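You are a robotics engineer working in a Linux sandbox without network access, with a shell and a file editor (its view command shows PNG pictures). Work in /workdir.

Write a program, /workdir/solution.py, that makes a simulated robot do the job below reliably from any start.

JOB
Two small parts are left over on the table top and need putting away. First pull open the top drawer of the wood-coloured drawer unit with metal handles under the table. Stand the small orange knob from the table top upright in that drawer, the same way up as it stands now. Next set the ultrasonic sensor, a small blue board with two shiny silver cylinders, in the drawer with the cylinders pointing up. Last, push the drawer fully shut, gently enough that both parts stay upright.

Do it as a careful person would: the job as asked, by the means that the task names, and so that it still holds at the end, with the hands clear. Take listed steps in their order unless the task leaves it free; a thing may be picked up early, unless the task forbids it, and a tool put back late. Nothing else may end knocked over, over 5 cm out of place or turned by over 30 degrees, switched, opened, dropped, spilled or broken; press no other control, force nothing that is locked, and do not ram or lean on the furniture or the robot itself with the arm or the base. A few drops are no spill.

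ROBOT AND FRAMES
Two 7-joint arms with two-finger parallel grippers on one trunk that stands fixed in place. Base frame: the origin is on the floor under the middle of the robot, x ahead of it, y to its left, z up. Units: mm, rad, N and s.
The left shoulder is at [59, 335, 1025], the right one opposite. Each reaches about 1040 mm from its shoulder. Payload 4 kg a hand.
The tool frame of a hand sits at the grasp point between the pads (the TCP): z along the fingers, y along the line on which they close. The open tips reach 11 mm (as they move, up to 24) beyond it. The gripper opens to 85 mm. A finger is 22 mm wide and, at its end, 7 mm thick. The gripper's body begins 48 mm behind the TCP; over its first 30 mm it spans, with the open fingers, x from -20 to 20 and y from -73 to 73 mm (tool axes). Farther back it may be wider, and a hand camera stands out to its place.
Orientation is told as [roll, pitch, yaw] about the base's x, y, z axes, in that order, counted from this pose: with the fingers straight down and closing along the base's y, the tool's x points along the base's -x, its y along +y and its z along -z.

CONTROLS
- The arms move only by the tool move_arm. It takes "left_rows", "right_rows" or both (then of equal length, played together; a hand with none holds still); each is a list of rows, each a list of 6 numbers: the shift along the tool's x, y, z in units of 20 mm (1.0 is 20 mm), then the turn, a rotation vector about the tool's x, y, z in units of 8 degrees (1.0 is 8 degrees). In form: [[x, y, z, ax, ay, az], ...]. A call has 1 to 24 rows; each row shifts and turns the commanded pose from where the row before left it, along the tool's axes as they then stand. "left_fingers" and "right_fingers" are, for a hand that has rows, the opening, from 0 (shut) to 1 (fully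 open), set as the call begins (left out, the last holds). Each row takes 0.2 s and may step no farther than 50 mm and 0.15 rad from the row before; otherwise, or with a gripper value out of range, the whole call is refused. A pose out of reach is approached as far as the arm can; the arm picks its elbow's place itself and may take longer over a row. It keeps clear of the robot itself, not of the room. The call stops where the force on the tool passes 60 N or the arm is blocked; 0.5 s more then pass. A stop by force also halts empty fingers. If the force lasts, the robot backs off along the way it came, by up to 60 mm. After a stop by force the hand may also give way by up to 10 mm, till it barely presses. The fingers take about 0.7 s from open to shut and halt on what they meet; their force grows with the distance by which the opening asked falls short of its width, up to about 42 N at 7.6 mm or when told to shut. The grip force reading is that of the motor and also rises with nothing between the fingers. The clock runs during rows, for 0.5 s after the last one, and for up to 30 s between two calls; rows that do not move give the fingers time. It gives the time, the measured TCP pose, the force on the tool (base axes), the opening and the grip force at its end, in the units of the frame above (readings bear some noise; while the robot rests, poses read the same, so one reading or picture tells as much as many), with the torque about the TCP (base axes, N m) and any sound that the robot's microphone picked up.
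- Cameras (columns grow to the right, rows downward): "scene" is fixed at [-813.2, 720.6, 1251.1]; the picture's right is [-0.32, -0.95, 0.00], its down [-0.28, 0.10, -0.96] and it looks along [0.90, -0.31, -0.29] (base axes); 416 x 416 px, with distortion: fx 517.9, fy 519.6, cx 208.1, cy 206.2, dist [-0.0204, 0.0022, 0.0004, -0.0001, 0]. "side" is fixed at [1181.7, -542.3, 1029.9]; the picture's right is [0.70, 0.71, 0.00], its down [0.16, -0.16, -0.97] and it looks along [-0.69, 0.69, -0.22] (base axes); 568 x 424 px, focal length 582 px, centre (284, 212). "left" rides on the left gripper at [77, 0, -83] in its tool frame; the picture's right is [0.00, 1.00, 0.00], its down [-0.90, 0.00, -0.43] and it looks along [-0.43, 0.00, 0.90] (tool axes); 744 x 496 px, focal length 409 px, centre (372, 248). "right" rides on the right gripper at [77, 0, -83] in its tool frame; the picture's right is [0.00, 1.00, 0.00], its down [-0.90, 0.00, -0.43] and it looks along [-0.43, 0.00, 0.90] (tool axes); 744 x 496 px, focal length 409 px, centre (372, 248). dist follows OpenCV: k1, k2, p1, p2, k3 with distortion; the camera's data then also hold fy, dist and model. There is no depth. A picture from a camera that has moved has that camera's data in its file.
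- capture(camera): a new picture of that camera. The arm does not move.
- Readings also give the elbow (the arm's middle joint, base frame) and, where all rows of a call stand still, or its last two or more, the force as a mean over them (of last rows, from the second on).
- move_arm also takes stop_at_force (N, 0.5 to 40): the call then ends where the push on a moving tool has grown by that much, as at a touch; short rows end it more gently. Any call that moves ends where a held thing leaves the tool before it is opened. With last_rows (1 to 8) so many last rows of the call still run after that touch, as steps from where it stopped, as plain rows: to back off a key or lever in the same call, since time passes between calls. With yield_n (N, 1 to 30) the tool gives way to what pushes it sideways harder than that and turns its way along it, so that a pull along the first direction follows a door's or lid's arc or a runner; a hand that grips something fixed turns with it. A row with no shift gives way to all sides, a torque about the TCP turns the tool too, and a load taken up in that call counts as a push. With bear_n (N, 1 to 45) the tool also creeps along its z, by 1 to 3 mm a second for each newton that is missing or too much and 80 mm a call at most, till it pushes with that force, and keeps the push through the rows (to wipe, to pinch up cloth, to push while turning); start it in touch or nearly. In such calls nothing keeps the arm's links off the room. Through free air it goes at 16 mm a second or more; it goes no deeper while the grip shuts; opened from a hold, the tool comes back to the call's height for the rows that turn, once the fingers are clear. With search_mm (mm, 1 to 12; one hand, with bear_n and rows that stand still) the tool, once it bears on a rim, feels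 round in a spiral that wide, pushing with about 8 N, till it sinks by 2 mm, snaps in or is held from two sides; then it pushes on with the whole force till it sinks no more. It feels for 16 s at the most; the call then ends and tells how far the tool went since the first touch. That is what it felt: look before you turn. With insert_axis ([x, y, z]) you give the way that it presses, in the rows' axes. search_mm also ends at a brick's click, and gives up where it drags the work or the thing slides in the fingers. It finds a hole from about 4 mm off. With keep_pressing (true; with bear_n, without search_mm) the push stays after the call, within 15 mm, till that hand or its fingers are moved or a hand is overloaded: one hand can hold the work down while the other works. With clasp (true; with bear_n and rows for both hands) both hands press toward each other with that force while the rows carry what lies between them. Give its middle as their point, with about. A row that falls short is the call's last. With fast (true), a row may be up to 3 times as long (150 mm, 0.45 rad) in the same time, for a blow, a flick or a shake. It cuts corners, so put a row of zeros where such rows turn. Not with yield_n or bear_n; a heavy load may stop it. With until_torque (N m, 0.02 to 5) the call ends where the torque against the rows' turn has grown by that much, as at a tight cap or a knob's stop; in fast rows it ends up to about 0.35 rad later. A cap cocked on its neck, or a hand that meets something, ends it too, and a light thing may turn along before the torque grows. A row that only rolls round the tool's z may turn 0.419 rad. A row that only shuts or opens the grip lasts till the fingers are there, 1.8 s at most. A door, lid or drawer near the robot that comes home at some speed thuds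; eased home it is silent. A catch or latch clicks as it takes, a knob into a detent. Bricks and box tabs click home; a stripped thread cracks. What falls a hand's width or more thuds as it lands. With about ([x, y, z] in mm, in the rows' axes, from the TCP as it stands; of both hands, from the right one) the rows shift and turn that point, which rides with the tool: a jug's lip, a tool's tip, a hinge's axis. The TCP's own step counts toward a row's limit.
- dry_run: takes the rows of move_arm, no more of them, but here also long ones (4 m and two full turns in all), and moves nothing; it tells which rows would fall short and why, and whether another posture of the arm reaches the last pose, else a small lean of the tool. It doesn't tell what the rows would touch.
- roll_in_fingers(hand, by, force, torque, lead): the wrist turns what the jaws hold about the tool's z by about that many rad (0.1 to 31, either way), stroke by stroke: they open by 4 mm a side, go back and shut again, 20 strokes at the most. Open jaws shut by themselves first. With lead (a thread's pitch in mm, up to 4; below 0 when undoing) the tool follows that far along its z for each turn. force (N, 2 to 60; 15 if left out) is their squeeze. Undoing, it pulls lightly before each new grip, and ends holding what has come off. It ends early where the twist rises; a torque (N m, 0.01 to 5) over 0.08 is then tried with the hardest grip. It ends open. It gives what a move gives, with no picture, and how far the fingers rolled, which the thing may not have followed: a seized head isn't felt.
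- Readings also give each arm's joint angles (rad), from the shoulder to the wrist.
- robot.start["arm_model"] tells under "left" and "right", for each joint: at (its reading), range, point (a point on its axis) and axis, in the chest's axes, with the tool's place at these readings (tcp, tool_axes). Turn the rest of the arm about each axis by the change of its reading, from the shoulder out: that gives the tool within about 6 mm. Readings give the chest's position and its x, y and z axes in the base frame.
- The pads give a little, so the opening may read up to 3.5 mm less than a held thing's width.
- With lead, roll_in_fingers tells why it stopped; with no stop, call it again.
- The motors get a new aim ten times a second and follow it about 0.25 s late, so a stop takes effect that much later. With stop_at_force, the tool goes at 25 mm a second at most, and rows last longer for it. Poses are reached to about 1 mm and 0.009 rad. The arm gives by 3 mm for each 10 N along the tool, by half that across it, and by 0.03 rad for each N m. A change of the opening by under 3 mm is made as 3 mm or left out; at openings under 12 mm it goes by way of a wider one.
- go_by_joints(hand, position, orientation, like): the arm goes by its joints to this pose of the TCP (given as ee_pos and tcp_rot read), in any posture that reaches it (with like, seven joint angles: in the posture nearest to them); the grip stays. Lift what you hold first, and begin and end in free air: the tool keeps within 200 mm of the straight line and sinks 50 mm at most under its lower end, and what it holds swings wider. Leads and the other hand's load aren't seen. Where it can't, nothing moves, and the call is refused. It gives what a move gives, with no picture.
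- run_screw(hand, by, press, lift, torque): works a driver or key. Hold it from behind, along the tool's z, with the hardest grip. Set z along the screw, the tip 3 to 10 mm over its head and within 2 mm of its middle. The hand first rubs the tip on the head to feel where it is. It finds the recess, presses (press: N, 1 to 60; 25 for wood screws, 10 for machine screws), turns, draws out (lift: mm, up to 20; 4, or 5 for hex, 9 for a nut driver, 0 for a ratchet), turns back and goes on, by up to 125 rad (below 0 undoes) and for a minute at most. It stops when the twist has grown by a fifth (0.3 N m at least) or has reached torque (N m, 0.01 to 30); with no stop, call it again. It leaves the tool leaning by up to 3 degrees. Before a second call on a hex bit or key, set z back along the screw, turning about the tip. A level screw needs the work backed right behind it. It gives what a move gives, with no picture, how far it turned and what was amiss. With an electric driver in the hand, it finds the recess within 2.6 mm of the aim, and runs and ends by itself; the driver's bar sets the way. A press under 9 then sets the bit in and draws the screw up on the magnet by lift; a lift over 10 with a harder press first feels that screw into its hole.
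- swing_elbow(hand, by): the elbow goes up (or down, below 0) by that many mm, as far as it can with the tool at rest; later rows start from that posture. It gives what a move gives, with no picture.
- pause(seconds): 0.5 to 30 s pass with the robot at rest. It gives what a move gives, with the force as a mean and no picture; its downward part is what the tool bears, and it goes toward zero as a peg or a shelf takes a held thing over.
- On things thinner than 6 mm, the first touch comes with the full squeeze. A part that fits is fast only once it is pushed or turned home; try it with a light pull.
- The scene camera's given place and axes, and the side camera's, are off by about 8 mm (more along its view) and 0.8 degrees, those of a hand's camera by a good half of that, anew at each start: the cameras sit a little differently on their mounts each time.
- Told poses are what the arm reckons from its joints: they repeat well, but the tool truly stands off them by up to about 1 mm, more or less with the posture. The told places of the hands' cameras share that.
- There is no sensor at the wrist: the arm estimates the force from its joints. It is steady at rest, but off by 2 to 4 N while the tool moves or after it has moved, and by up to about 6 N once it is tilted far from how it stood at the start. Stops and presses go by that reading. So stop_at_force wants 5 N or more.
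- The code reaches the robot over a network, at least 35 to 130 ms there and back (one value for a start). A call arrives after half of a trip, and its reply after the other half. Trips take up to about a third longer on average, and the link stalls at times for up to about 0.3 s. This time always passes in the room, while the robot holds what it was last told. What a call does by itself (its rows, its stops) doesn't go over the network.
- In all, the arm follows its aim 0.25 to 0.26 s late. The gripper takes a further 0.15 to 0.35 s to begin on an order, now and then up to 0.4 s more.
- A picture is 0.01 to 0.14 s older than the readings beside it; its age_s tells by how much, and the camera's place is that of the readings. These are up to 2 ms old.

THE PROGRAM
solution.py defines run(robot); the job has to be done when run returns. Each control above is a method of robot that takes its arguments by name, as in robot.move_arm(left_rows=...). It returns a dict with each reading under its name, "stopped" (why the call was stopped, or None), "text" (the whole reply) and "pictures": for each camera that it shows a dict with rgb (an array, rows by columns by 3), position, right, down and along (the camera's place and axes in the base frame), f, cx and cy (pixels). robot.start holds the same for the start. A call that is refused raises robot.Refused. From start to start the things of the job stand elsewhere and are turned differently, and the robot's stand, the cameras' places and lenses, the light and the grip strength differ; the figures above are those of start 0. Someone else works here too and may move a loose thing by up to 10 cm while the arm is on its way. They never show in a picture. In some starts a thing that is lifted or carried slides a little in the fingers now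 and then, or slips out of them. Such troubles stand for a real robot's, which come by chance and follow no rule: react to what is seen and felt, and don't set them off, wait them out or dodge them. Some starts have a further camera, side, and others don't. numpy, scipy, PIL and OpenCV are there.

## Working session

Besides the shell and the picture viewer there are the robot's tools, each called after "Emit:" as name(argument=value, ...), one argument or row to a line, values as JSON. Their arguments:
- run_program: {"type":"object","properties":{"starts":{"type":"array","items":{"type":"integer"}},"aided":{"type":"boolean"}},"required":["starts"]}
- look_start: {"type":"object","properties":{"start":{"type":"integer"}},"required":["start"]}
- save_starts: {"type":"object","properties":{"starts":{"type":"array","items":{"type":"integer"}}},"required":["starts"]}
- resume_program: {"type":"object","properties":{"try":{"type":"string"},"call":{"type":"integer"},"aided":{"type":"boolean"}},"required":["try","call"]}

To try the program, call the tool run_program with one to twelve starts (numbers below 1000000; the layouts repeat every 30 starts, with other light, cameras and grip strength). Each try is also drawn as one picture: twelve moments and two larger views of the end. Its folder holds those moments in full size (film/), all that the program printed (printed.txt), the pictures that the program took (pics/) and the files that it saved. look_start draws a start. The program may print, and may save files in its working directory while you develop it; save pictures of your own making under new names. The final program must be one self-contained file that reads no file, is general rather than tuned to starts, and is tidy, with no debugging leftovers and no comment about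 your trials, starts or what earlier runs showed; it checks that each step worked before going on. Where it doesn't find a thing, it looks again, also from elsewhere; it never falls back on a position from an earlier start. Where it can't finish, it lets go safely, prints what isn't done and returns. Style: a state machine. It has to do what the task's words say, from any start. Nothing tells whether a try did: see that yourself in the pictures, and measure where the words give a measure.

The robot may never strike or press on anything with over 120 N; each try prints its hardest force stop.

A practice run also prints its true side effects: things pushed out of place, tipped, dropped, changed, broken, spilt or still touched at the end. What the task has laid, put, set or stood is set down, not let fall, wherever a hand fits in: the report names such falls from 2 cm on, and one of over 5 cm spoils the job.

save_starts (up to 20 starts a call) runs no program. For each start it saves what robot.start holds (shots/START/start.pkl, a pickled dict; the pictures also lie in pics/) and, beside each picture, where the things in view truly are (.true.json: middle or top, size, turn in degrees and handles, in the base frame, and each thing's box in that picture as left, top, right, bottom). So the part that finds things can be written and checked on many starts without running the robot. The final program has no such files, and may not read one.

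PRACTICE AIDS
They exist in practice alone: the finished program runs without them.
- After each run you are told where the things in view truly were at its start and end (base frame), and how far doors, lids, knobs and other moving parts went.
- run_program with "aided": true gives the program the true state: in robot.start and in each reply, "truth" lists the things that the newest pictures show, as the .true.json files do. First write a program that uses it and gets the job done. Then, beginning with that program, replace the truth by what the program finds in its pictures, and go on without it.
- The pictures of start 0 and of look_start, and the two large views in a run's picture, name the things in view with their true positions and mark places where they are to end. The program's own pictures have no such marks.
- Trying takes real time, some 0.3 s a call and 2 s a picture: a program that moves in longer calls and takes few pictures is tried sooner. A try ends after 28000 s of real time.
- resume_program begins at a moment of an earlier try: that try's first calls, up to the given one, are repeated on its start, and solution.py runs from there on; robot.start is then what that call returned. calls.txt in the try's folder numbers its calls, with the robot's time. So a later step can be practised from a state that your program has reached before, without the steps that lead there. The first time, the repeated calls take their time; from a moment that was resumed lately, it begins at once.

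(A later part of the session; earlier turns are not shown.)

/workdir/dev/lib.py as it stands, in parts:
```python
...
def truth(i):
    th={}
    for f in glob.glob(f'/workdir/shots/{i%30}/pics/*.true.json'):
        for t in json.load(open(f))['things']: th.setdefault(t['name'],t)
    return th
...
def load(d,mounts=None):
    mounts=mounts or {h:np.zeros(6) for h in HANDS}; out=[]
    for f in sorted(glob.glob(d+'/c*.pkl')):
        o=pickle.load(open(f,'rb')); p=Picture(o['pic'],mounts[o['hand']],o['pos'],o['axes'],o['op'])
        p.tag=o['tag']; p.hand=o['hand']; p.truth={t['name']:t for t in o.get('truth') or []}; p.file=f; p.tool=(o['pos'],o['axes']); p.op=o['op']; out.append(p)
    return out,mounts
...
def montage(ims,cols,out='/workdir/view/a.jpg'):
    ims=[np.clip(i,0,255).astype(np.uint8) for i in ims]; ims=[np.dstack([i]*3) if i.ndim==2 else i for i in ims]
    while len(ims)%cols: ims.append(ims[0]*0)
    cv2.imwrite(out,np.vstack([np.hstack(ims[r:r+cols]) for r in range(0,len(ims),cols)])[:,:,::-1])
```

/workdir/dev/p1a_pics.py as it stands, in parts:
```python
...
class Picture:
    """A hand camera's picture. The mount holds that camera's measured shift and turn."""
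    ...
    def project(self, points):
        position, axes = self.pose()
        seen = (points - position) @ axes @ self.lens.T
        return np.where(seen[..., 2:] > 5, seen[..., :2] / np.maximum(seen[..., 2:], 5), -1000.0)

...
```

```bash
cd /workdir/dev && cat p1c_parts.py
```

```text
# ---------------------------------------------------------------- finding the parts

LIKENESS = 0.43
TIPPED_LIKENESS = 0.45


@dataclass
class Sighting:
    foot: np.ndarray        # the middle of the part where it stands
    score: float            # how like the part it is, up to 1
    azimuth: float = 0.0    # across the sensor's board; of a part on its side, where its top points
    lie: str = "upright"    # or "on its side", or "upside down"


def spokes(count):
    return turn_z(np.arange(count) * 2 * np.pi / count)[..., 0]


def roundness(across, along):
    """From changes of colour across and along a rim: near 1 on a true rim, near 0 elsewhere."""
    across, along = (np.sqrt(np.einsum("...i,...i", step, step)) for step in (across, along))
    return (across - along) / (across + along + 0.04)


def edge_field(image, faint=0.02):
    """At each pixel the direction of the edge, its angle doubled so that its sign does not count."""
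    down, across = np.gradient(image, axis=(0, 1))
    field = np.stack([(across ** 2 - down ** 2).sum(-1), 2 * (across * down).sum(-1)], -1)
    return field / ((across ** 2 + down ** 2).sum(-1, keepdims=True) + faint ** 2)


class Patch:
    """Part of a level surface as one picture shows it; circles are given as (height, radius)."""

    def __init__(self, picture, centre, reach):
        self.picture, self.centre = picture, centre
        self.feet = level_grid(centre, reach, 1.0)
        pixels_per_mm = picture.lens[0, 0] / np.linalg.norm(picture.pose()[0] - centre)
        self.logs = picture.logs(max(0.6, 0.4 * pixels_per_mm))
        self.bare = np.median(picture.sample(self.logs, level_grid(centre, 60, 4.0))[0], axis=(0, 1))

    def search(self, height, radius, least, count):
        """The feet of the clearest circles of one size."""
        logs, seen = self.picture.sample(self.logs, self.feet + height * UP)
        down, across = (1.6 * slope for slope in np.gradient(logs, axis=(0, 1)))
        score = np.zeros(seen.shape, np.float32)
        for x, y, _ in spokes(20)[:10].astype(np.float32):
            rim = roundness(x * across + y * down, x * down - y * across) * seen
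            for shift in (radius, -radius):
                score += cv2.warpAffine(rim, np.array([[1, 0, shift * x], [0, 1, shift * y]], float),
                                        seen.shape[::-1]) / 20
        peak = (score == cv2.dilate(score, np.ones((11, 11)))) & (score > least) & seen
        return self.feet[peak][np.argsort(-score[peak])[:count]]

    def rim(self, feet, height, radius):
        """How clearly a circle shows over each of these feet."""
        out = spokes(32)
        points = feet[:, None] + height * UP + radius * out
        steps = []
        for direction in (0.8 * out, 0.8 * np.cross(UP, out)):
            (a, seen), (b, _) = (self.picture.sample(self.logs, points + side * direction) for side in (1, -1))
            steps.append((a - b) * seen[..., None])
        return roundness(*steps).mean(1)

    def fit(self, foot, circles):
        """The foot near this one over which the circles show best."""
        feet = level_grid(foot, 3.0, 0.5).reshape(-1, 3)
        scores = np.mean([self.rim(feet, *circle) for circle in circles], 0)
        return Sighting(feet[scores.argmax()].copy(), float(scores.max()))

    def colours(self, foot, height, radius):
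        """The logs of red, green and blue round a circle."""
        return self.picture.sample(self.logs, foot + height * UP + radius * spokes(24)[None])[0][0]

    def clutter(self, points):
        """The share of these points where the colour is not that of the bare surface."""
        logs, seen = self.picture.sample(self.logs, points)
        tint = np.linalg.norm(np.diff(logs - self.bare, axis=-1), axis=-1)
        return float(np.mean(np.where(seen, np.clip((tint - 0.2) / 0.2, 0, 1), 0.3)))

    def shadow(self, solid):
        """The area that a convex solid at the patch's middle hides, as a small image of the patch."""
        sight = self.centre - self.picture.pose()[0]
        flat = (solid - np.outer(solid[:, 2], sight / sight[2]))[:, :2] * [1, -1]
        mask = np.zeros((4 * 91, 4 * 91), np.float32)
        cv2.fillConvexPoly(mask, cv2.convexHull(np.round(4 * flat + 181.5).astype(np.int32)), 1)
        return cv2.resize(mask, (91, 91), interpolation=cv2.INTER_AREA)

    def match(self, shapes, paint):
        """Of some (solids, sighting) pairs, the one whose outline and paint fit best, and where."""
        logs, seen = self.picture.sample(self.logs, self.feet)
        edges, painted = edge_field(logs) * seen[..., None], paint(logs - self.bare) * seen
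        best = None
        for solids, sighting in shapes:
            masks = [self.shadow(solid) for solid in solids]
            whole = np.max(masks, 0)
            outline = edge_field(cv2.GaussianBlur(whole, (0, 0), 0.5)[..., None], 0.3)
            border = cv2.dilate(whole, np.ones((9, 9))) - whole
            core = masks[0] / masks[0].sum() - border / border.sum()
            score = 0.4 * cv2.filter2D(painted, -1, core) + 0.6 * sum(
                cv2.filter2D(edges[..., k], -1, outline[..., k]) for k in range(2)
            ) / np.linalg.norm(outline, axis=-1).sum()
            if best is None or score.max() > best.score:
                best = replace(sighting, foot=self.feet.reshape(-1, 3)[score.argmax()].copy(),
                               score=float(score.max()))
        return best


def find_knobs(patch):
    """Upright knobs: a smooth disc, orange or glaring, over a wider skirt."""
    found = []
    for foot in patch.search(15.0, 6.7, 0.25, 30):
        knob = patch.fit(foot, [(15.0, 6.7), (15.0, 6.9), (2.0, 10.0)])
        red, green, blue = np.vstack([patch.colours(knob.foot, 15.0, radius) for radius in (1.5, 4.0)]).T
        brighter = red.mean() - np.median(patch.colours(knob.foot, 0.0, 20.0)[:, 0])
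        orange = (red - blue).mean() > 0.5 and 0.1 < (red - green).mean() < 1.0
        glaring = brighter > 0.2 and red.mean() > 5.4 and red.std() < 0.06
        if knob.score > LIKENESS and ((orange and (red - green).std() < 0.06) or glaring):
            found.append(knob)
    return found


def find_sensors(patch):
    """Upright sensors: two bright rings side by side, each round a grey mesh."""
    rings = []
    for foot in patch.search(16.0, 6.0, 0.25, 30):
        ring = patch.fit(foot, [(16.0, 6.0), (16.0, 8.0)])
        mesh, metal = (patch.colours(ring.foot, 16.0, radius).mean(0) for radius in (4.0, 7.1))
        if ring.score > LIKENESS and mesh[0] - mesh[2] < 0.7 and metal[2] > mesh[2]:
            rings.append(ring)
    return [Sighting((a.foot + b.foot) / 2, (a.score + b.score) / 2, azimuth_of(np.cross(UP, a.foot - b.foot)))
            for a, b in combinations(rings, 2) if abs(np.linalg.norm(a.foot - b.foot) - 26.0) < 2.5]


def frustum(centre, low, high):
    """Points round an upright solid of revolution whose ends are given as (height, radius)."""
    return np.vstack([centre + height * UP + radius * spokes(24) for height, radius in (low, high)])


@dataclass
class Part:
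    name: str
    find: object            # finds it in a patch where it stands upright
    solids: list            # its shape as convex solids, the painted one first
    paint: object           # how much a colour, told against the bare surface, is its own: 0 to 1
    side_tilt: float        # how far it has turned when it lies on its side
    width: float            # along its y
    depth: float            # along its x; None if it is round
    seen: Sighting = None
    handled: bool = False
    stowed: bool = False

    def tipped_shapes(self):
        """Its solids as they lie in each way but upright, with a sighting to match."""
        for lie, tilt, count in (("on its side", self.side_tilt, 36), ("upside down", np.pi, 18 if self.depth else 1)):
            solids = [solid @ turn_y(tilt).T for solid in self.solids]
            low, high = np.vstack(solids).min(0), np.vstack(solids).max(0)
            foot = np.append((low + high)[:2] / 2, low[2])
            for azimuth in np.radians(10) * np.arange(count):
                yield [(solid - foot) @ turn_z(azimuth).T for solid in solids], Sighting(None, 0.0, azimuth, lie)

    def find_tipped(self, patch):
        seen = patch.match(self.tipped_shapes(), self.paint)
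        return [seen] if seen.score > TIPPED_LIKENESS else []


def make_parts():
    origin, aside = np.zeros(3), 13 * heading(np.pi / 2)
    knob = [frustum(origin, (2.5, 7.7), (15.0, 6.8)), frustum(origin, (0.0, 10.0), (2.5, 10.0))]
    sensor = [np.array(list(product((-10, 10), (-22.5, 22.5), (2.5, 4.1)))),
              frustum(aside, (4.0, 8.0), (16.0, 8.0)), frustum(-aside, (4.0, 8.0), (16.0, 8.0))]

    def orange(tint):
        return np.clip((tint[..., 0] - tint[..., 2]) / 0.7, 0, 1)

    def blue(tint):
        return np.clip((tint[..., 2] - tint[..., 0]) / 0.4, 0, 1)

    return [Part("knob", find_knobs, knob, orange, np.pi / 2, 20.0, None),
            Part("sensor", find_sensors, sensor, blue, np.radians(101), 43.0, 18.0)]
```

```bash
cd /workdir/dev && cat p1a_pics.py p1b_handle.py; echo ------; cat spy.py tip.py lib.py mp.py build.sh
```

```text
# ---------------------------------------------------------------- pictures

class Picture:
    """A hand camera's picture. The mount holds that camera's measured shift and turn."""

    def __init__(self, shot, mount, tool_position, tool_frame, opening):
        self.rgb = np.asarray(shot["rgb"], np.float32)
        self.mount = mount
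        self.told_position = np.array(shot["position"], float)
        self.told_axes = Rotation.from_matrix(
            np.column_stack([shot["right"], shot["down"], shot["along"]])).as_matrix()
        self.lens = np.array([[shot["f"], 0, shot["cx"] - 0.5], [0, shot["f"], shot["cy"] - 0.5], [0, 0, 1]])
        self.free = np.ones(self.rgb.shape[:2], np.float32)
        inner, tip = opening / 2 - 1.5, tip_reach(opening) + 1.5
        for side in (-1, 1):
            finger = [(x * half, side * y, z) for x in (-1, 1) for half, y, z in (
                (12, inner, tip), (12, inner + 10, tip), (12, inner, tip - 38))]
            knuckle = [(x * half, side * y, z) for x in (-1, 1) for half, y, z in (
                (13, inner + 2, tip - 20), (16, inner + 16, tip - 20), (21, inner + 40, tip - 48),
                (21, 75, -55), (21, 0, -55))]
            for corners in (finger, knuckle):
                pixels = self.project(tool_position + np.array(corners) @ tool_frame.T)
                cv2.fillConvexPoly(self.free, cv2.convexHull(pixels.astype(np.int32)), 0)

    def pose(self, mount=None):
        mount = self.mount if mount is None else mount
        return (self.told_position + self.told_axes @ mount[:3],
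                self.told_axes @ Rotation.from_rotvec(mount[3:]).as_matrix())

    def project(self, points):
        position, axes = self.pose()
        seen = (points - position) @ axes @ self.lens.T
        return np.where(seen[..., 2:] > 5, seen[..., :2] / np.maximum(seen[..., 2:], 5), -1000.0)

    def on_level(self, pixels, height, mount=None):
        """Where the rays through these pixels meet a level plane."""
        position, axes = self.pose(mount)
        rays = np.column_stack([pixels, np.ones(len(pixels))]) @ np.linalg.inv(self.lens).T @ axes.T
        return position + rays * (height - position[2]) / np.minimum(rays[:, 2:], -1e-3)

    def sample(self, image, points):
        """The image's values at an array of rows of points, and which of the points are in view."""
        pixels = self.project(points).astype(np.float32)
        values = cv2.remap(image, pixels, None, cv2.INTER_LINEAR, borderMode=cv2.BORDER_REPLICATE)
        return values, cv2.remap(self.free, pixels, None, cv2.INTER_LINEAR) > 0.99

    def logs(self, blur):
        return np.log(cv2.GaussianBlur(self.rgb, (0, 0), blur) + 8)

    def warmth(self, blur):
        """High for orange, low for grey and blue, much the same in light and shade."""
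        logs = self.logs(blur)
        return logs[..., 0] - logs[..., 2]


def grid(origin, across, down, columns, rows):
    """Points on a plane, at these distances from the origin along two directions."""
    return origin + rows[:, None, None] * down + columns[None, :, None] * across


def level_grid(centre, reach, step):
    steps = np.arange(-reach, reach + step / 2, step)
    return grid(centre, heading(0), heading(-np.pi / 2), steps, steps)


# ---------------------------------------------------------------- finding the table

def find_edge(pictures, top):
    """The table, from the line where the grey floor gives way to the orange top."""
    points = level_grid(np.array([500.0, 0.0, top]), 1000, 5.0)
    slopes = np.zeros(points.shape[:2] + (2,))
    for picture in pictures:
        warmth, seen = picture.sample(picture.warmth(2.5), points)
        seen = cv2.erode(seen.astype(np.uint8), np.ones((3, 3)))
        down, across = np.gradient(warmth)
        slopes += np.clip(np.stack([across, -down], -1), -0.15, 0.15) * seen[..., None]
    used = slopes.any(-1)
    best = (40.0, None)
    for azimuth in np.radians(np.arange(-75.0, 75.1, 1.0)):
        inward = heading(azimuth)
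        bins = np.maximum(points[used] @ inward / 5, 0).astype(int)
        rise = np.convolve(np.bincount(bins, slopes[used] @ inward[:2], 100), np.ones(8), "same") * 5
        rise[:50] = 0
        if rise.max() > best[0]:
            best = (rise.max(), Table(top, inward, 5.0 * rise.argmax()))
    return best[1] and fit_edge(pictures, best[1])


def fit_edge(pictures, table):
    """Fits the edge finely. From outside, the lower side of the top is what stands out."""
    depths, found = np.arange(-45.0, 45.0), []
    for picture in pictures:
        level = -Table.THICKNESS if table.depth(picture.pose()[0]) < 0 else 0.0
        along = picture.pose()[0] @ table.left + np.arange(-500.0, 500.0, 2.0)
        points = grid(table.point(0, 0, level), table.inward, table.left, depths, along)
        warmth, seen = picture.sample(picture.warmth(1.2), points)
        slope = np.gradient(cv2.GaussianBlur(warmth, (9, 9), 2), axis=1)
        clear = seen[:, 25:-25].all(1) & ((slope * seen).max(1) > 0.025)
        found.append(np.column_stack([along, depths[(slope * seen).argmax(1)]])[clear])
    along, depth = np.vstack(found).T
    if len(along) < 60:
        return None
    offset, skew = least_squares(lambda line: line[0] + line[1] * along - depth,
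                                 [np.median(depth), 0.0], loss="cauchy", f_scale=3.0).x
    inward = unit(table.inward - skew * table.left)
    return Table(table.top, inward, table.point(offset, 0) @ inward)


def calibrate(pictures, table, aim):
    """Measures one camera's mount, and returns the table's height, from views of the same grain."""
    sift, found = cv2.SIFT_create(2500, contrastThreshold=0.015), []
    points = level_grid(aim, 330, 0.9)
    for picture in pictures:
        grey, seen = picture.sample(picture.logs(0.6)[..., 1], points)
        grain = np.clip(128 + 400 * (grey - cv2.GaussianBlur(grey, (0, 0), 12)), 0, 255).astype(np.uint8)
        warmth = picture.sample(picture.warmth(1.5), points)[0]
        seen &= table.depth(points) > 0
        if not seen.any():
            return None
        wood = seen & (warmth > 0.6 * np.median(warmth[seen]))
        keys, marks = sift.detectAndCompute(grain, cv2.erode(wood.astype(np.uint8), np.ones((13, 13))))
        spots = np.array([key.pt for key in keys]).reshape(-1, 2)
        places = points[0, 0] + spots @ [points[0, 1] - points[0, 0], points[1, 0] - points[0, 0]]
        found.append((picture, places, marks))
    pairs = []
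    for (a, at_a, marks_a), (b, at_b, marks_b) in combinations(found, 2):
        if min(len(at_a), len(at_b)) < 20:
            continue
        matches = np.array([(m.queryIdx, m.trainIdx) for m, n in cv2.BFMatcher().knnMatch(marks_a, marks_b, 2)
                            if m.distance < 0.85 * n.distance], int).reshape(-1, 2)
        from_a, from_b = at_a[matches[:, 0]], at_b[matches[:, 1]]
        near = np.linalg.norm(from_a - from_b, axis=1) < 90
        if near.sum() < 12:
            continue
        from_a, from_b = from_a[near], from_b[near]
        flat = cv2.findHomography(from_a[:, :2], from_b[:, :2], cv2.RANSAC, 1.5)[1].ravel() > 0
        if flat.sum() >= 12:
            pairs.append((a, a.project(from_a[flat]), b, b.project(from_b[flat])))
    if len(pairs) < 2:
        return None

    def misfit(x):
        gaps = [(a.on_level(in_a, x[6], x[:6]) - b.on_level(in_b, x[6], x[:6]))[:, :2].ravel()
                * np.sqrt(min(1.0, 25 / len(in_a))) for a, in_a, b, in_b in pairs]
        return np.concatenate(gaps + [x[:3] / 8, x[3:6] / 0.016])

    fit = least_squares(misfit, np.append(np.zeros(6), table.top), loss="soft_l1", f_scale=0.5,
                        x_scale=[1, 1, 1, 0.003, 0.003, 0.003, 1])
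    pictures[0].mount[:] = fit.x[:6]
    return fit.x[6]


# ---------------------------------------------------------------- finding the handle

def find_handles(picture, table):
    """The middles of the metal bars under the table, highest first. A bar's length gives its distance."""
    step, camera = 0.002, picture.pose()[0]
    dips, sides = np.arange(0.0, 1.7, step), np.arange(-1.0, 1.0, step)

    def ray(dip, side):
        return np.stack(np.broadcast_arrays(np.cos(dip), side, -np.sin(dip)), -1) @ table.axes.T

    warmth, seen = picture.sample(picture.warmth(1.0), camera + 300 * ray(dips[:, None], sides))
    without_posts = cv2.morphologyEx(warmth, cv2.MORPH_CLOSE, np.ones((1, 41)))
    grey = cv2.morphologyEx(without_posts, cv2.MORPH_BLACKHAT, np.ones((35, 1))) * seen
    bars = []
    for x, y, width, height, area in cv2.connectedComponentsWithStats((grey > 0.15).astype(np.uint8))[2][1:]:
        around = np.s_[max(y - 2, 0):y + height + 2, max(x - 8, 0):x + width + 8]
        if width < 80 or not 10 < width ** 2 / area < 45 or not seen[around].all():
            continue
        patch = grey[around]
        profile = patch.max(0)
        first = np.argmax(profile > np.median(profile[8:28]) / 2) - 0.5
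        last = len(profile) - 0.5 - np.argmax(profile[::-1] > np.median(profile[-28:-8]) / 2)
        weights = np.minimum(patch, np.median(profile) / 2).sum(1)
        distance = Drawer.BAR_LENGTH / ((last - first) * step) + Drawer.BAR_RADIUS
        middle = camera + distance * ray(np.average(dips[around[0]], weights=weights),
                                         sides[around[1]][0] + (first + last) / 2 * step)
        if table.depth(middle) < 200 and 100 < middle[2] < table.top - 60:
            bars.append(middle)
    return sorted(bars, key=lambda middle: -middle[2])
------


# ---- dev logging
import builtins,pickle,time,traceback
def log(*a): builtins.print(*a,file=open('log.txt','a'))
def print(*a): log('!!',*a); builtins.print(*[str(x)[:110] for x in a])
class Spy:
    def __init__(s,r):
        s.r=r; s.start=r.start; s.Refused=r.Refused; s.last=r.start; s.n=0; s.truth=None
    def __getattr__(s,n):
        def f(**k):
            try: o=getattr(s.r,n)(**k)
            except s.Refused as e: log('   REFUSED',n,str(e)[:100],k.get('position'),k.get('like')); raise
            s.last=o; s.n+=1; s.truth=o.get('truth',s.truth)
            if n in('move_arm','go_by_joints'):
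                h=k.get('hand') or ('left' if 'left_rows' in k else 'right')
                log('  ',s.n,n[:2],h[0],o['time_s'],o[h+'_ee_pos'],'F',o[h+'_force'],'op',o[h+'_opening'],o[h+'_grip_force'],'q',np.round(o[h+'_joint angles'],2).tolist(),'dq',round(float(np.abs(np.array(k['like'])-o[h+'_joint angles']).max()),2) if 'like' in k else '',(o['stopped'] or '')[:90],o.get('heard') or '')
            return o
        return f
STATES='find_table measure_table find_handle open_drawer shut_drawer check_drawer find_part plan_part approach_part take_part carry_part set_part_down check_parts recover give_up finish'.split()
class Dev(Job):
    cnt=0; tag=''
    def picture(s,hand,shots=None):
        p=super().picture(hand,shots)
        if not shots:
            pickle.dump(dict(pic=dict(s.robot.last['pictures'][hand]),hand=hand,tag=s.tag,truth=s.robot.last.get('truth'),pos=s.arms.position(hand),axes=s.arms.axes(hand),op=s.arms.opening(hand),mount=s.mounts[hand].copy(),table=s.table and (s.table.top,s.table.inward,s.table.edge)),open(f'c{s.cnt:02d}_{s.tag}.pkl','wb')); log('   pic',s.cnt); s.cnt+=1
        return p
    def spot(s,part,picture,centre,reach,tipped=False):
        r=super().spot(part,picture,centre,reach,tipped); log('   spot',part.name,np.round(centre),r and (r.foot.round(1).tolist(),round(r.score,2),round(float(np.degrees(r.azimuth))),r.lie)); return r
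    def top_handle(s,*a):
        r=super().top_handle(*a); log('   bar',None if r is None else r.round(1)); return r
def traced(name):
    def f(s):
        s.tag=name; g=s.grasp if name=='approach_part' else s.place; t=time.process_time()
        log('STATE',name,(g.hand,g.foot.round().tolist(),round(float(np.degrees(g.azimuth))),round(float(np.degrees(g.lean))),g.width,'gap',round(float(g.gap(s.room)))) if name in('approach_part','set_part_down') else (s.stroke.hand,round(s.stroke.roll),s.stroke.skew,s.stroke.length,s.drawer.shut.round(1)) if name=='open_drawer' else (round(s.table.top,1),round(float(np.degrees(s.table.azimuth)),2),round(s.table.edge,1),s.hands) if name=='find_handle' else '')
        try: return getattr(Job,name)(s)
        finally: log('   cpu',round(time.process_time()-t,1))
    f.__name__=name; return f
for n in STATES: setattr(Dev,n,traced(n))
def run(robot):
    try: Dev(Spy(robot)).run()
    except Exception: log(traceback.format_exc()); raise
class Tip(Dev):
    """dev: rolls each part through side, upside down, side ... using the truth where vision is wrong; saves views"""
    steps=0
    def plan_part(s):
        part=s.part
        if s.steps>=SEQ: s.steps=0; s.parts.remove(part); s.visits.clear(); return s.find_part if s.part else s.finish
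        s.steps+=1; s.visits.clear(); real=part.seen
        part.seen=replace(real,lie='upside down') if real.lie=='upright' else replace(real,azimuth=real.azimuth+np.pi) if real.lie=='on its side' and s.steps==2 else real
        sp=s.spots(); sp=[(c,f) for c,f in sp if s.in_drawer(f)!=ONTABLE(s)]
        move=plan_move(s.arms,part,s.patch,s.hands,sp,s.failed_grasps)
        if not move: builtins.print('no move'); s.steps=99; part.seen=real; return s.plan_part
        s.grasp,s.place=move
        return s.approach_part
    def find_part(s):
        part=s.part; s.tag='find'
        if not part.handled: return Dev.find_part(s)
        s.look(part.seen.foot,25,220); t=[t for t in s.robot.truth if part.name in t['name']]
        if not t: s.steps=99; return s.plan_part
        t=t[0]; c=np.append(t['centre'][:2],part.seen.foot[2]); s.tag='tipped'
        s.look(c+[40,30,0],40,280); p=s.look(c,25,220); seen=s.spot(part,p,c,60,True)
        dl=s.place.lean-s.grasp.lean; face=s.place.azimuth+(0 if (dl>0)==(s.lie=='upside down') else np.pi)
        lie='upright' if t['tilt']<30 else 'on its side' if t['tilt']<150 else 'upside down'; s.lie=lie
        log('TRUE',part.name,t['centre'],t['tilt'],t['yaw'],'face',round(float(np.degrees(wrap(face)))),'seen',seen and (seen.lie,round(seen.score,2),round(float(np.degrees(wrap(seen.azimuth)))),(seen.foot-c).round().tolist()[:2]))
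        part.seen=Sighting(seen.foot if seen and np.linalg.norm(seen.foot-c)<8 else c,1,face,lie); s.patch=Patch(p,c,1)
        return s.plan_part
    lie='upright'
    def approach_part(s):
        if s.steps==1: s.lie='upright'
        return Dev.approach_part(s)
SEQ=4
ONTABLE=lambda s:s.table.edge<640
def run(robot):
    try: Tip(Spy(robot)).run()
    except Exception: log(traceback.format_exc()); raise
import pickle,glob,json,os,sys,time
src=''.join(open('/workdir/dev/'+f).read() for f in ['p0_head.py','p2_motion.py','p1a_pics.py','p1b_handle.py','p1c_parts.py'] if os.path.exists('/workdir/dev/'+f))
exec(compile(src,'parts','exec'))
def truth(i):
    th={}
    for f in glob.glob(f'/workdir/shots/{i%30}/pics/*.true.json'):
        for t in json.load(open(f))['things']: th.setdefault(t['name'],t)
    return th
def true_handle(i):
    d=truth(i).get('top pedestal drawer') or dict(handles=[[712.,-170,516]],axis=[-1,0,0])
    return np.array(d['handles'][0],float),-unit(np.array(d['axis'],float))
def true_table(i):
    H,n=true_handle(i); return Table(760.,n,H@n-92)
def start_pics(s,mounts):
    return [Picture(s['pictures'][h],mounts[h],np.array(s[h+'_ee_pos']),Rotation.from_euler('xyz',s[h+'_tcp_rot']).as_matrix()@FINGERS_DOWN,s[h+'_opening']) for h in HANDS]
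def load(d,mounts=None):
    mounts=mounts or {h:np.zeros(6) for h in HANDS}; out=[]
    for f in sorted(glob.glob(d+'/c*.pkl')):
        o=pickle.load(open(f,'rb')); p=Picture(o['pic'],mounts[o['hand']],o['pos'],o['axes'],o['op'])
        p.tag=o['tag']; p.hand=o['hand']; p.truth={t['name']:t for t in o.get('truth') or []}; p.file=f; p.tool=(o['pos'],o['axes']); p.op=o['op']; out.append(p)
    return out,mounts
def runs(pat='00[78]'):
    return [(int(d.split('start')[-1]),d) for d in sorted(glob.glob(f'/workdir/runs/{pat}_start*')) if glob.glob(d+'/c*.pkl')]
def montage(ims,cols,out='/workdir/view/a.jpg'):
    ims=[np.clip(i,0,255).astype(np.uint8) for i in ims]; ims=[np.dstack([i]*3) if i.ndim==2 else i for i in ims]
    while len(ims)%cols: ims.append(ims[0]*0)
    cv2.imwrite(out,np.vstack([np.hstack(ims[r:r+cols]) for r in range(0,len(ims),cols)])[:,:,::-1])
import sys,cv2,numpy as np,pickle
out,cols,sc=sys.argv[1],int(sys.argv[2]),float(sys.argv[3])
ims=[]
for f in sys.argv[4:]:
    im=pickle.load(open(f,'rb'))['pic']['rgb'][:,:,::-1]
    c=cv2.resize(im,None,fx=sc,fy=sc,interpolation=cv2.INTER_AREA if sc<1 else cv2.INTER_CUBIC)
    p=f.split('/'); cv2.putText(c,p[-2].split('_')[-1]+' '+p[-1][:-4],(5,18),0,0.5,(0,255,255),1); ims.append(c)
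while len(ims)%cols: ims.append(np.zeros_like(ims[0]))
cv2.imwrite(out,np.vstack([np.hstack(ims[r:r+cols]) for r in range(0,len(ims),cols)]))
#!/bin/bash
cd /workdir/dev; cat p0_head.py p2_motion.py p1a_pics.py p1b_handle.py p1c_parts.py p3_plan.py p4_job.py "$@" > ../solution.py; python3 -m py_compile ../solution.py && wc -l ../solution.py; python3 -m pyflakes ../solution.py 2>/dev/null
```

```bash
cd /workdir && ls runs | tail -30; for s in 19 22; do echo == $s; grep -E "TRUE|!!|cpu" runs/012_start$s/log.txt | cut -c1-220; done
```

```text
003_start4
004_start2
005_start2
006_start0
006_start2
007_start0
007_start5
008_start1
008_start11
008_start14
008_start2
008_start21
008_start29
008_start3
008_start4
008_start6
008_start7
008_start8
008_start9
009_start6
009_start7
010_start6
010_start7
011_start10
011_start12
011_start15
012_start19
012_start22
== 19
   cpu 0.3
   cpu 2.3
   cpu 1.1
   cpu 0.0
   cpu 3.2
   cpu 0.0
   cpu 0.0
   cpu 1.2
   cpu 0.0
TRUE knob [581.0, -171.0, 500.0] 90 -92.0 face 97 seen ('on its side', 0.75, 100, [1.0, 0.0])
   cpu 0.0
   cpu 0.0
   cpu 1.2
   cpu 0.0
TRUE knob [622.0, -64.0, 498.0] 180 -117.0 face -115 seen ('upright', 0.47, 0, [2.0, 2.0])
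   cpu 0.0
   cpu 0.0
   cpu 1.2
   cpu 0.0
TRUE knob [590.0, -172.0, 500.0] 90 6.0 face -83 seen ('on its side', 0.76, -80, [0.0, 1.0])
   cpu 0.0
   cpu 0.0
   cpu 0.0
   cpu 0.0
TRUE knob [618.0, -47.0, 500.0] 90 -43.0 face 47 seen ('on its side', 0.82, -130, [2.0, 1.0])
   cpu 2.7
   cpu 0.0
   cpu 0.0
   cpu 1.4
   cpu 0.0
TRUE sensor [626.0, -54.0, 498.0] 0 52.0 face -35 seen ('upright', 0.82, -127, [-2.0, -3.0])
   cpu 1.3
   cpu 0.0
!! take_part: the fingers closed to 20 mm, which is not the sensor
   cpu 0.0
TRUE sensor [627.0, -53.0, 498.0] 0 53.0 face 116 seen ('upright', 0.83, -126, [-2.0, -3.0])
   cpu 0.0
   cpu 0.0
!! take_part: the fingers closed to 21 mm, which is not the sensor
   cpu 0.0
TRUE sensor [629.0, -54.0, 498.0] 0 30.0 face -115 seen ('upright', 0.86, -149, [-2.0, -1.0])
   cpu 1.2
   cpu 0.0
!! take_part: the fingers closed to 20 mm, which is not the sensor
   cpu 0.0
TRUE sensor [636.0, -42.0, 498.0] 0 -23.0 face -136 seen ('upright', 0.85, 158, [-4.0, 2.0])
!! Not done: shutting the drawer.
   cpu 1.1
== 22
   cpu 0.3
   cpu 2.9
   cpu 1.3
   cpu 0.0
   cpu 3.3
   cpu 0.0
   cpu 0.0
   cpu 1.1
!! carry_part: stopped (right hand): the held thing left the tool; the commanded pose is now the measured one
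   cpu 0.0
TRUE knob [665.0, -172.0, 767.0] 0 89.0 face -65 seen ('upright', 0.58, 0, [0.0, 0.0])
   cpu 0.0
   cpu 0.0
   cpu 1.2
   cpu 0.0
TRUE knob [723.0, -172.0, 770.0] 90 104.0 face -166 seen ('on its side', 0.51, -170, [-1.0, 1.0])
   cpu 0.0
   cpu 0.0
   cpu 1.2
!! carry_part: stopped (right hand): the held thing left the tool; the commanded pose is now the measured one
   cpu 0.0
TRUE knob [699.0, -190.0, 767.0] 180 77.0 face -65 seen ('upside down', 0.7, 0, [0.0, 0.0])
   cpu 0.0
   cpu 0.0
   cpu 1.2
   cpu 0.0
TRUE knob [675.0, -168.0, 770.0] 90 24.0 face 115 seen ('on its side', 0.45, 120, [0.0, 0.0])
   cpu 1.9
   cpu 0.0
   cpu 0.0
   cpu 1.3
   cpu 0.0
TRUE sensor [679.0, -168.0, 773.0] 101 -167.0 face -165 seen ('on its side', 0.57, -170, [-1.0, 0.0])
   cpu 0.0
   cpu 0.0
   cpu 1.2
   cpu 0.0
TRUE sensor [667.0, -148.0, 768.0] 180 90.0 face -85 seen ('upside down', 0.66, 90, [2.0, -4.0])
   cpu 0.0
   cpu 0.0
   cpu 1.2
   cpu 0.0
TRUE sensor [680.0, -169.0, 773.0] 101 14.0 face 15 seen ('on its side', 0.59, 20, [2.0, 0.0])
   cpu 0.0
   cpu 0.0
   cpu 1.2
   cpu 0.0
TRUE sensor [675.0, -168.0, 773.0] 101 -86.0 face -85 seen ('on its side', 0.56, -90, [0.0, -1.0])
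!! Not done: shutting the drawer.
   cpu 0.0
```

```bash
cd /workdir && grep -E "STATE (approach|set_part|recover)|TRUE|!!" runs/012_start19/log.txt | cut -c1-200; echo; grep -E "STATE (approach|set_part|recover)|TRUE|!!" runs/012_start22/log.txt | cut -c1-200; ls runs/012_start19 runs/012_start22
```

```text
STATE approach_part ('right', [737.0, -124.0, 760.0], 17, 40, 20.0, 'gap', 31)
STATE set_part_down ('right', [590.0, -170.0, 487.0], 97, -30, 20.0, 'gap', 31)
TRUE knob [581.0, -171.0, 500.0] 90 -92.0 face 97 seen ('on its side', 0.75, 100, [1.0, 0.0])
STATE approach_part ('right', [582.0, -171.0, 487.0], 277, -15, 20.0, 'gap', 13)
STATE set_part_down ('right', [620.0, -70.0, 487.0], 65, 55, 20.0, 'gap', 20)
TRUE knob [622.0, -64.0, 498.0] 180 -117.0 face -115 seen ('upright', 0.47, 0, [2.0, 2.0])
STATE approach_part ('right', [624.0, -62.0, 487.0], 45, 40, 20.0, 'gap', 31)
STATE set_part_down ('right', [590.0, -170.0, 487.0], 97, -30, 20.0, 'gap', 31)
TRUE knob [590.0, -172.0, 500.0] 90 6.0 face -83 seen ('on its side', 0.76, -80, [0.0, 1.0])
STATE approach_part ('right', [590.0, -171.0, 487.0], 457, 30, 20.0, 'gap', 11)
STATE set_part_down ('right', [619.0, -45.0, 487.0], 47, 30, 20.0, 'gap', 31)
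TRUE knob [618.0, -47.0, 500.0] 90 -43.0 face 47 seen ('on its side', 0.82, -130, [2.0, 1.0])
STATE approach_part ('right', [843.0, -103.0, 760.0], -6, 25, 18.0, 'gap', 31)
STATE set_part_down ('right', [620.0, -70.0, 487.0], -35, 25, 18.0, 'gap', 31)
TRUE sensor [626.0, -54.0, 498.0] 0 52.0 face -35 seen ('upright', 0.82, -127, [-2.0, -3.0])
STATE approach_part ('right', [624.0, -57.0, 487.0], -35, 35, 43.0, 'gap', 22)
!! take_part: the fingers closed to 20 mm, which is not the sensor
STATE recover 
TRUE sensor [627.0, -53.0, 498.0] 0 53.0 face 116 seen ('upright', 0.83, -126, [-2.0, -3.0])
STATE approach_part ('right', [625.0, -56.0, 487.0], 116, -15, 43.0, 'gap', 6)
!! take_part: the fingers closed to 21 mm, which is not the sensor
STATE recover 
TRUE sensor [629.0, -54.0, 498.0] 0 30.0 face -115 seen ('upright', 0.86, -149, [-2.0, -1.0])
STATE approach_part ('right', [627.0, -55.0, 487.0], 245, -30, 43.0, 'gap', 31)
!! take_part: the fingers closed to 20 mm, which is not the sensor
STATE recover 
TRUE sensor [636.0, -42.0, 498.0] 0 -23.0 face -136 seen ('upright', 0.85, 158, [-4.0, 2.0])
!! Not done: shutting the drawer.

STATE approach_part ('right', [862.0, -21.0, 759.0], 21, 45, 20.0, 'gap', 31)
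!! carry_part: stopped (right hand): the held thing left the tool; the commanded pose is now the measured one
STATE recover 
TRUE knob [665.0, -172.0, 767.0] 0 89.0 face -65 seen ('upright', 0.58, 0, [0.0, 0.0])
STATE approach_part ('right', [665.0, -172.0, 759.0], -65, -20, 20.0, 'gap', 31)
STATE set_part_down ('right', [720.0, -170.0, 759.0], 14, 50, 20.0, 'gap', 31)
TRUE knob [723.0, -172.0, 770.0] 90 104.0 face -166 seen ('on its side', 0.51, -170, [-1.0, 1.0])
STATE approach_part ('right', [722.0, -171.0, 759.0], 374, 50, 20.0, 'gap', 31)
!! carry_part: stopped (right hand): the held thing left the tool; the commanded pose is now the measured one
STATE recover 
TRUE knob [699.0, -190.0, 767.0] 180 77.0 face -65 seen ('upside down', 0.7, 0, [0.0, 0.0])
STATE approach_part ('right', [699.0, -190.0, 759.0], 12, 50, 20.0, 'gap', 31)
STATE set_part_down ('right', [675.0, -170.0, 759.0], -65, -20, 20.0, 'gap', 31)
TRUE knob [675.0, -168.0, 770.0] 90 24.0 face 115 seen ('on its side', 0.45, 120, [0.0, 0.0])
STATE approach_part ('right', [701.0, -104.0, 759.0], -110, -20, 43.0, 'gap', 31)
STATE set_part_down ('right', [675.0, -170.0, 759.0], 15, 50, 43.0, 'gap', 31)
TRUE sensor [679.0, -168.0, 773.0] 101 -167.0 face -165 seen ('on its side', 0.57, -170, [-1.0, 0.0])
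STATE approach_part ('right', [678.0, -168.0, 759.0], 375, 25, 43.0, 'gap', 31)
STATE set_part_down ('right', [675.0, -170.0, 759.0], -85, 25, 43.0, 'gap', 31)
TRUE sensor [667.0, -148.0, 768.0] 180 90.0 face -85 seen ('upside down', 0.66, 90, [2.0, -4.0])
STATE approach_part ('right', [669.0, -152.0, 759.0], 95, -20, 43.0, 'gap', 31)
STATE set_part_down ('right', [675.0, -170.0, 759.0], 15, 50, 43.0, 'gap', 31)
TRUE sensor [680.0, -169.0, 773.0] 101 14.0 face 15 seen ('on its side', 0.59, 20, [2.0, 0.0])
STATE approach_part ('right', [682.0, -169.0, 759.0], 15, 25, 43.0, 'gap', 31)
STATE set_part_down ('right', [675.0, -170.0, 759.0], -85, 25, 43.0, 'gap', 31)
TRUE sensor [675.0, -168.0, 773.0] 101 -86.0 face -85 seen ('on its side', 0.56, -90, [0.0, -1.0])
!! Not done: shutting the drawer.
runs/012_start19:
c00_measure_table.pkl
c01_measure_table.pkl
c02_measure_table.pkl
c03_measure_table.pkl
c04_measure_table.pkl
c05_measure_table.pkl
c06_find_handle.pkl
c07_find_handle.pkl
c08_find_part.pkl
c09_find.pkl
c10_tipped.pkl
c11_tipped.pkl
c12_find.pkl
c13_tipped.pkl
c14_tipped.pkl
c15_find.pkl
c16_tipped.pkl
c17_tipped.pkl
c18_find.pkl
c19_tipped.pkl
c20_tipped.pkl
c21_find_part.pkl
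c22_find.pkl
c23_tipped.pkl
c24_tipped.pkl
c25_find.pkl
c26_tipped.pkl
c27_tipped.pkl
c28_find.pkl
c29_tipped.pkl
c30_tipped.pkl
c31_find.pkl
c32_tipped.pkl
c33_tipped.pkl
calls.txt
film
film.png
log.txt
pics
printed.txt
solution.py

runs/012_start22:
c00_measure_table.pkl
c01_measure_table.pkl
c02_measure_table.pkl
c03_measure_table.pkl
c04_measure_table.pkl
c05_measure_table.pkl
c06_find_handle.pkl
c07_find_handle.pkl
c08_find_part.pkl
c09_find.pkl
c10_tipped.pkl
c11_tipped.pkl
c12_find.pkl
c13_tipped.pkl
c14_tipped.pkl
c15_find.pkl
c16_tipped.pkl
c17_tipped.pkl
c18_find.pkl
c19_tipped.pkl
c20_tipped.pkl
c21_find_part.pkl
c22_find.pkl
c23_tipped.pkl
c24_tipped.pkl
c25_find.pkl
c26_tipped.pkl
c27_tipped.pkl
c28_find.pkl
c29_tipped.pkl
c30_tipped.pkl
c31_find.pkl
c32_tipped.pkl
c33_tipped.pkl
calls.txt
film
film.png
log.txt
pics
printed.txt
solution.py
```

```bash
cd /workdir/dev && cat > crop.py <<'E'
import sys,pickle
from lib import *
def loadp(f):
    o=pickle.load(open(f,'rb')); p=Picture(o['pic'],o.get('mount',np.zeros(6)),o['pos'],o['axes'],o['op'])
    p.truth={t['name']:t for t in o.get('truth') or []}; p.file=f; p.table=o.get('table'); p.tag=o['tag']; return p
if __name__=='__main__':
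    ims=[]
    for a in sys.argv[2:]:
        f,n=a.split(':'); p=loadp(glob.glob('/workdir/runs/'+f+'*.pkl')[0])
        t=[t for k,t in p.truth.items() if n in k][0]; px=p.project(np.array(t['centre'],float)).astype(int)
        c=cv2.getRectSubPix(p.rgb,(110,110),(float(px[0]),float(px[1])))
        ims.append(cv2.resize(c,None,fx=3,fy=3,interpolation=cv2.INTER_CUBIC))
    montage(ims,int(sys.argv[1]))
E
python3 crop.py 4 012_start19/c11:knob 012_start19/c14:knob 012_start19/c17:knob 012_start19/c20:knob 012_start22/c11:knob 012_start22/c14:knob 012_start22/c17:knob 012_start22/c20:knob 012_start22/c24:sensor 012_start22/c27:sensor 012_start22/c30:sensor 012_start22/c33:sensor
```

```text
(no output)
```

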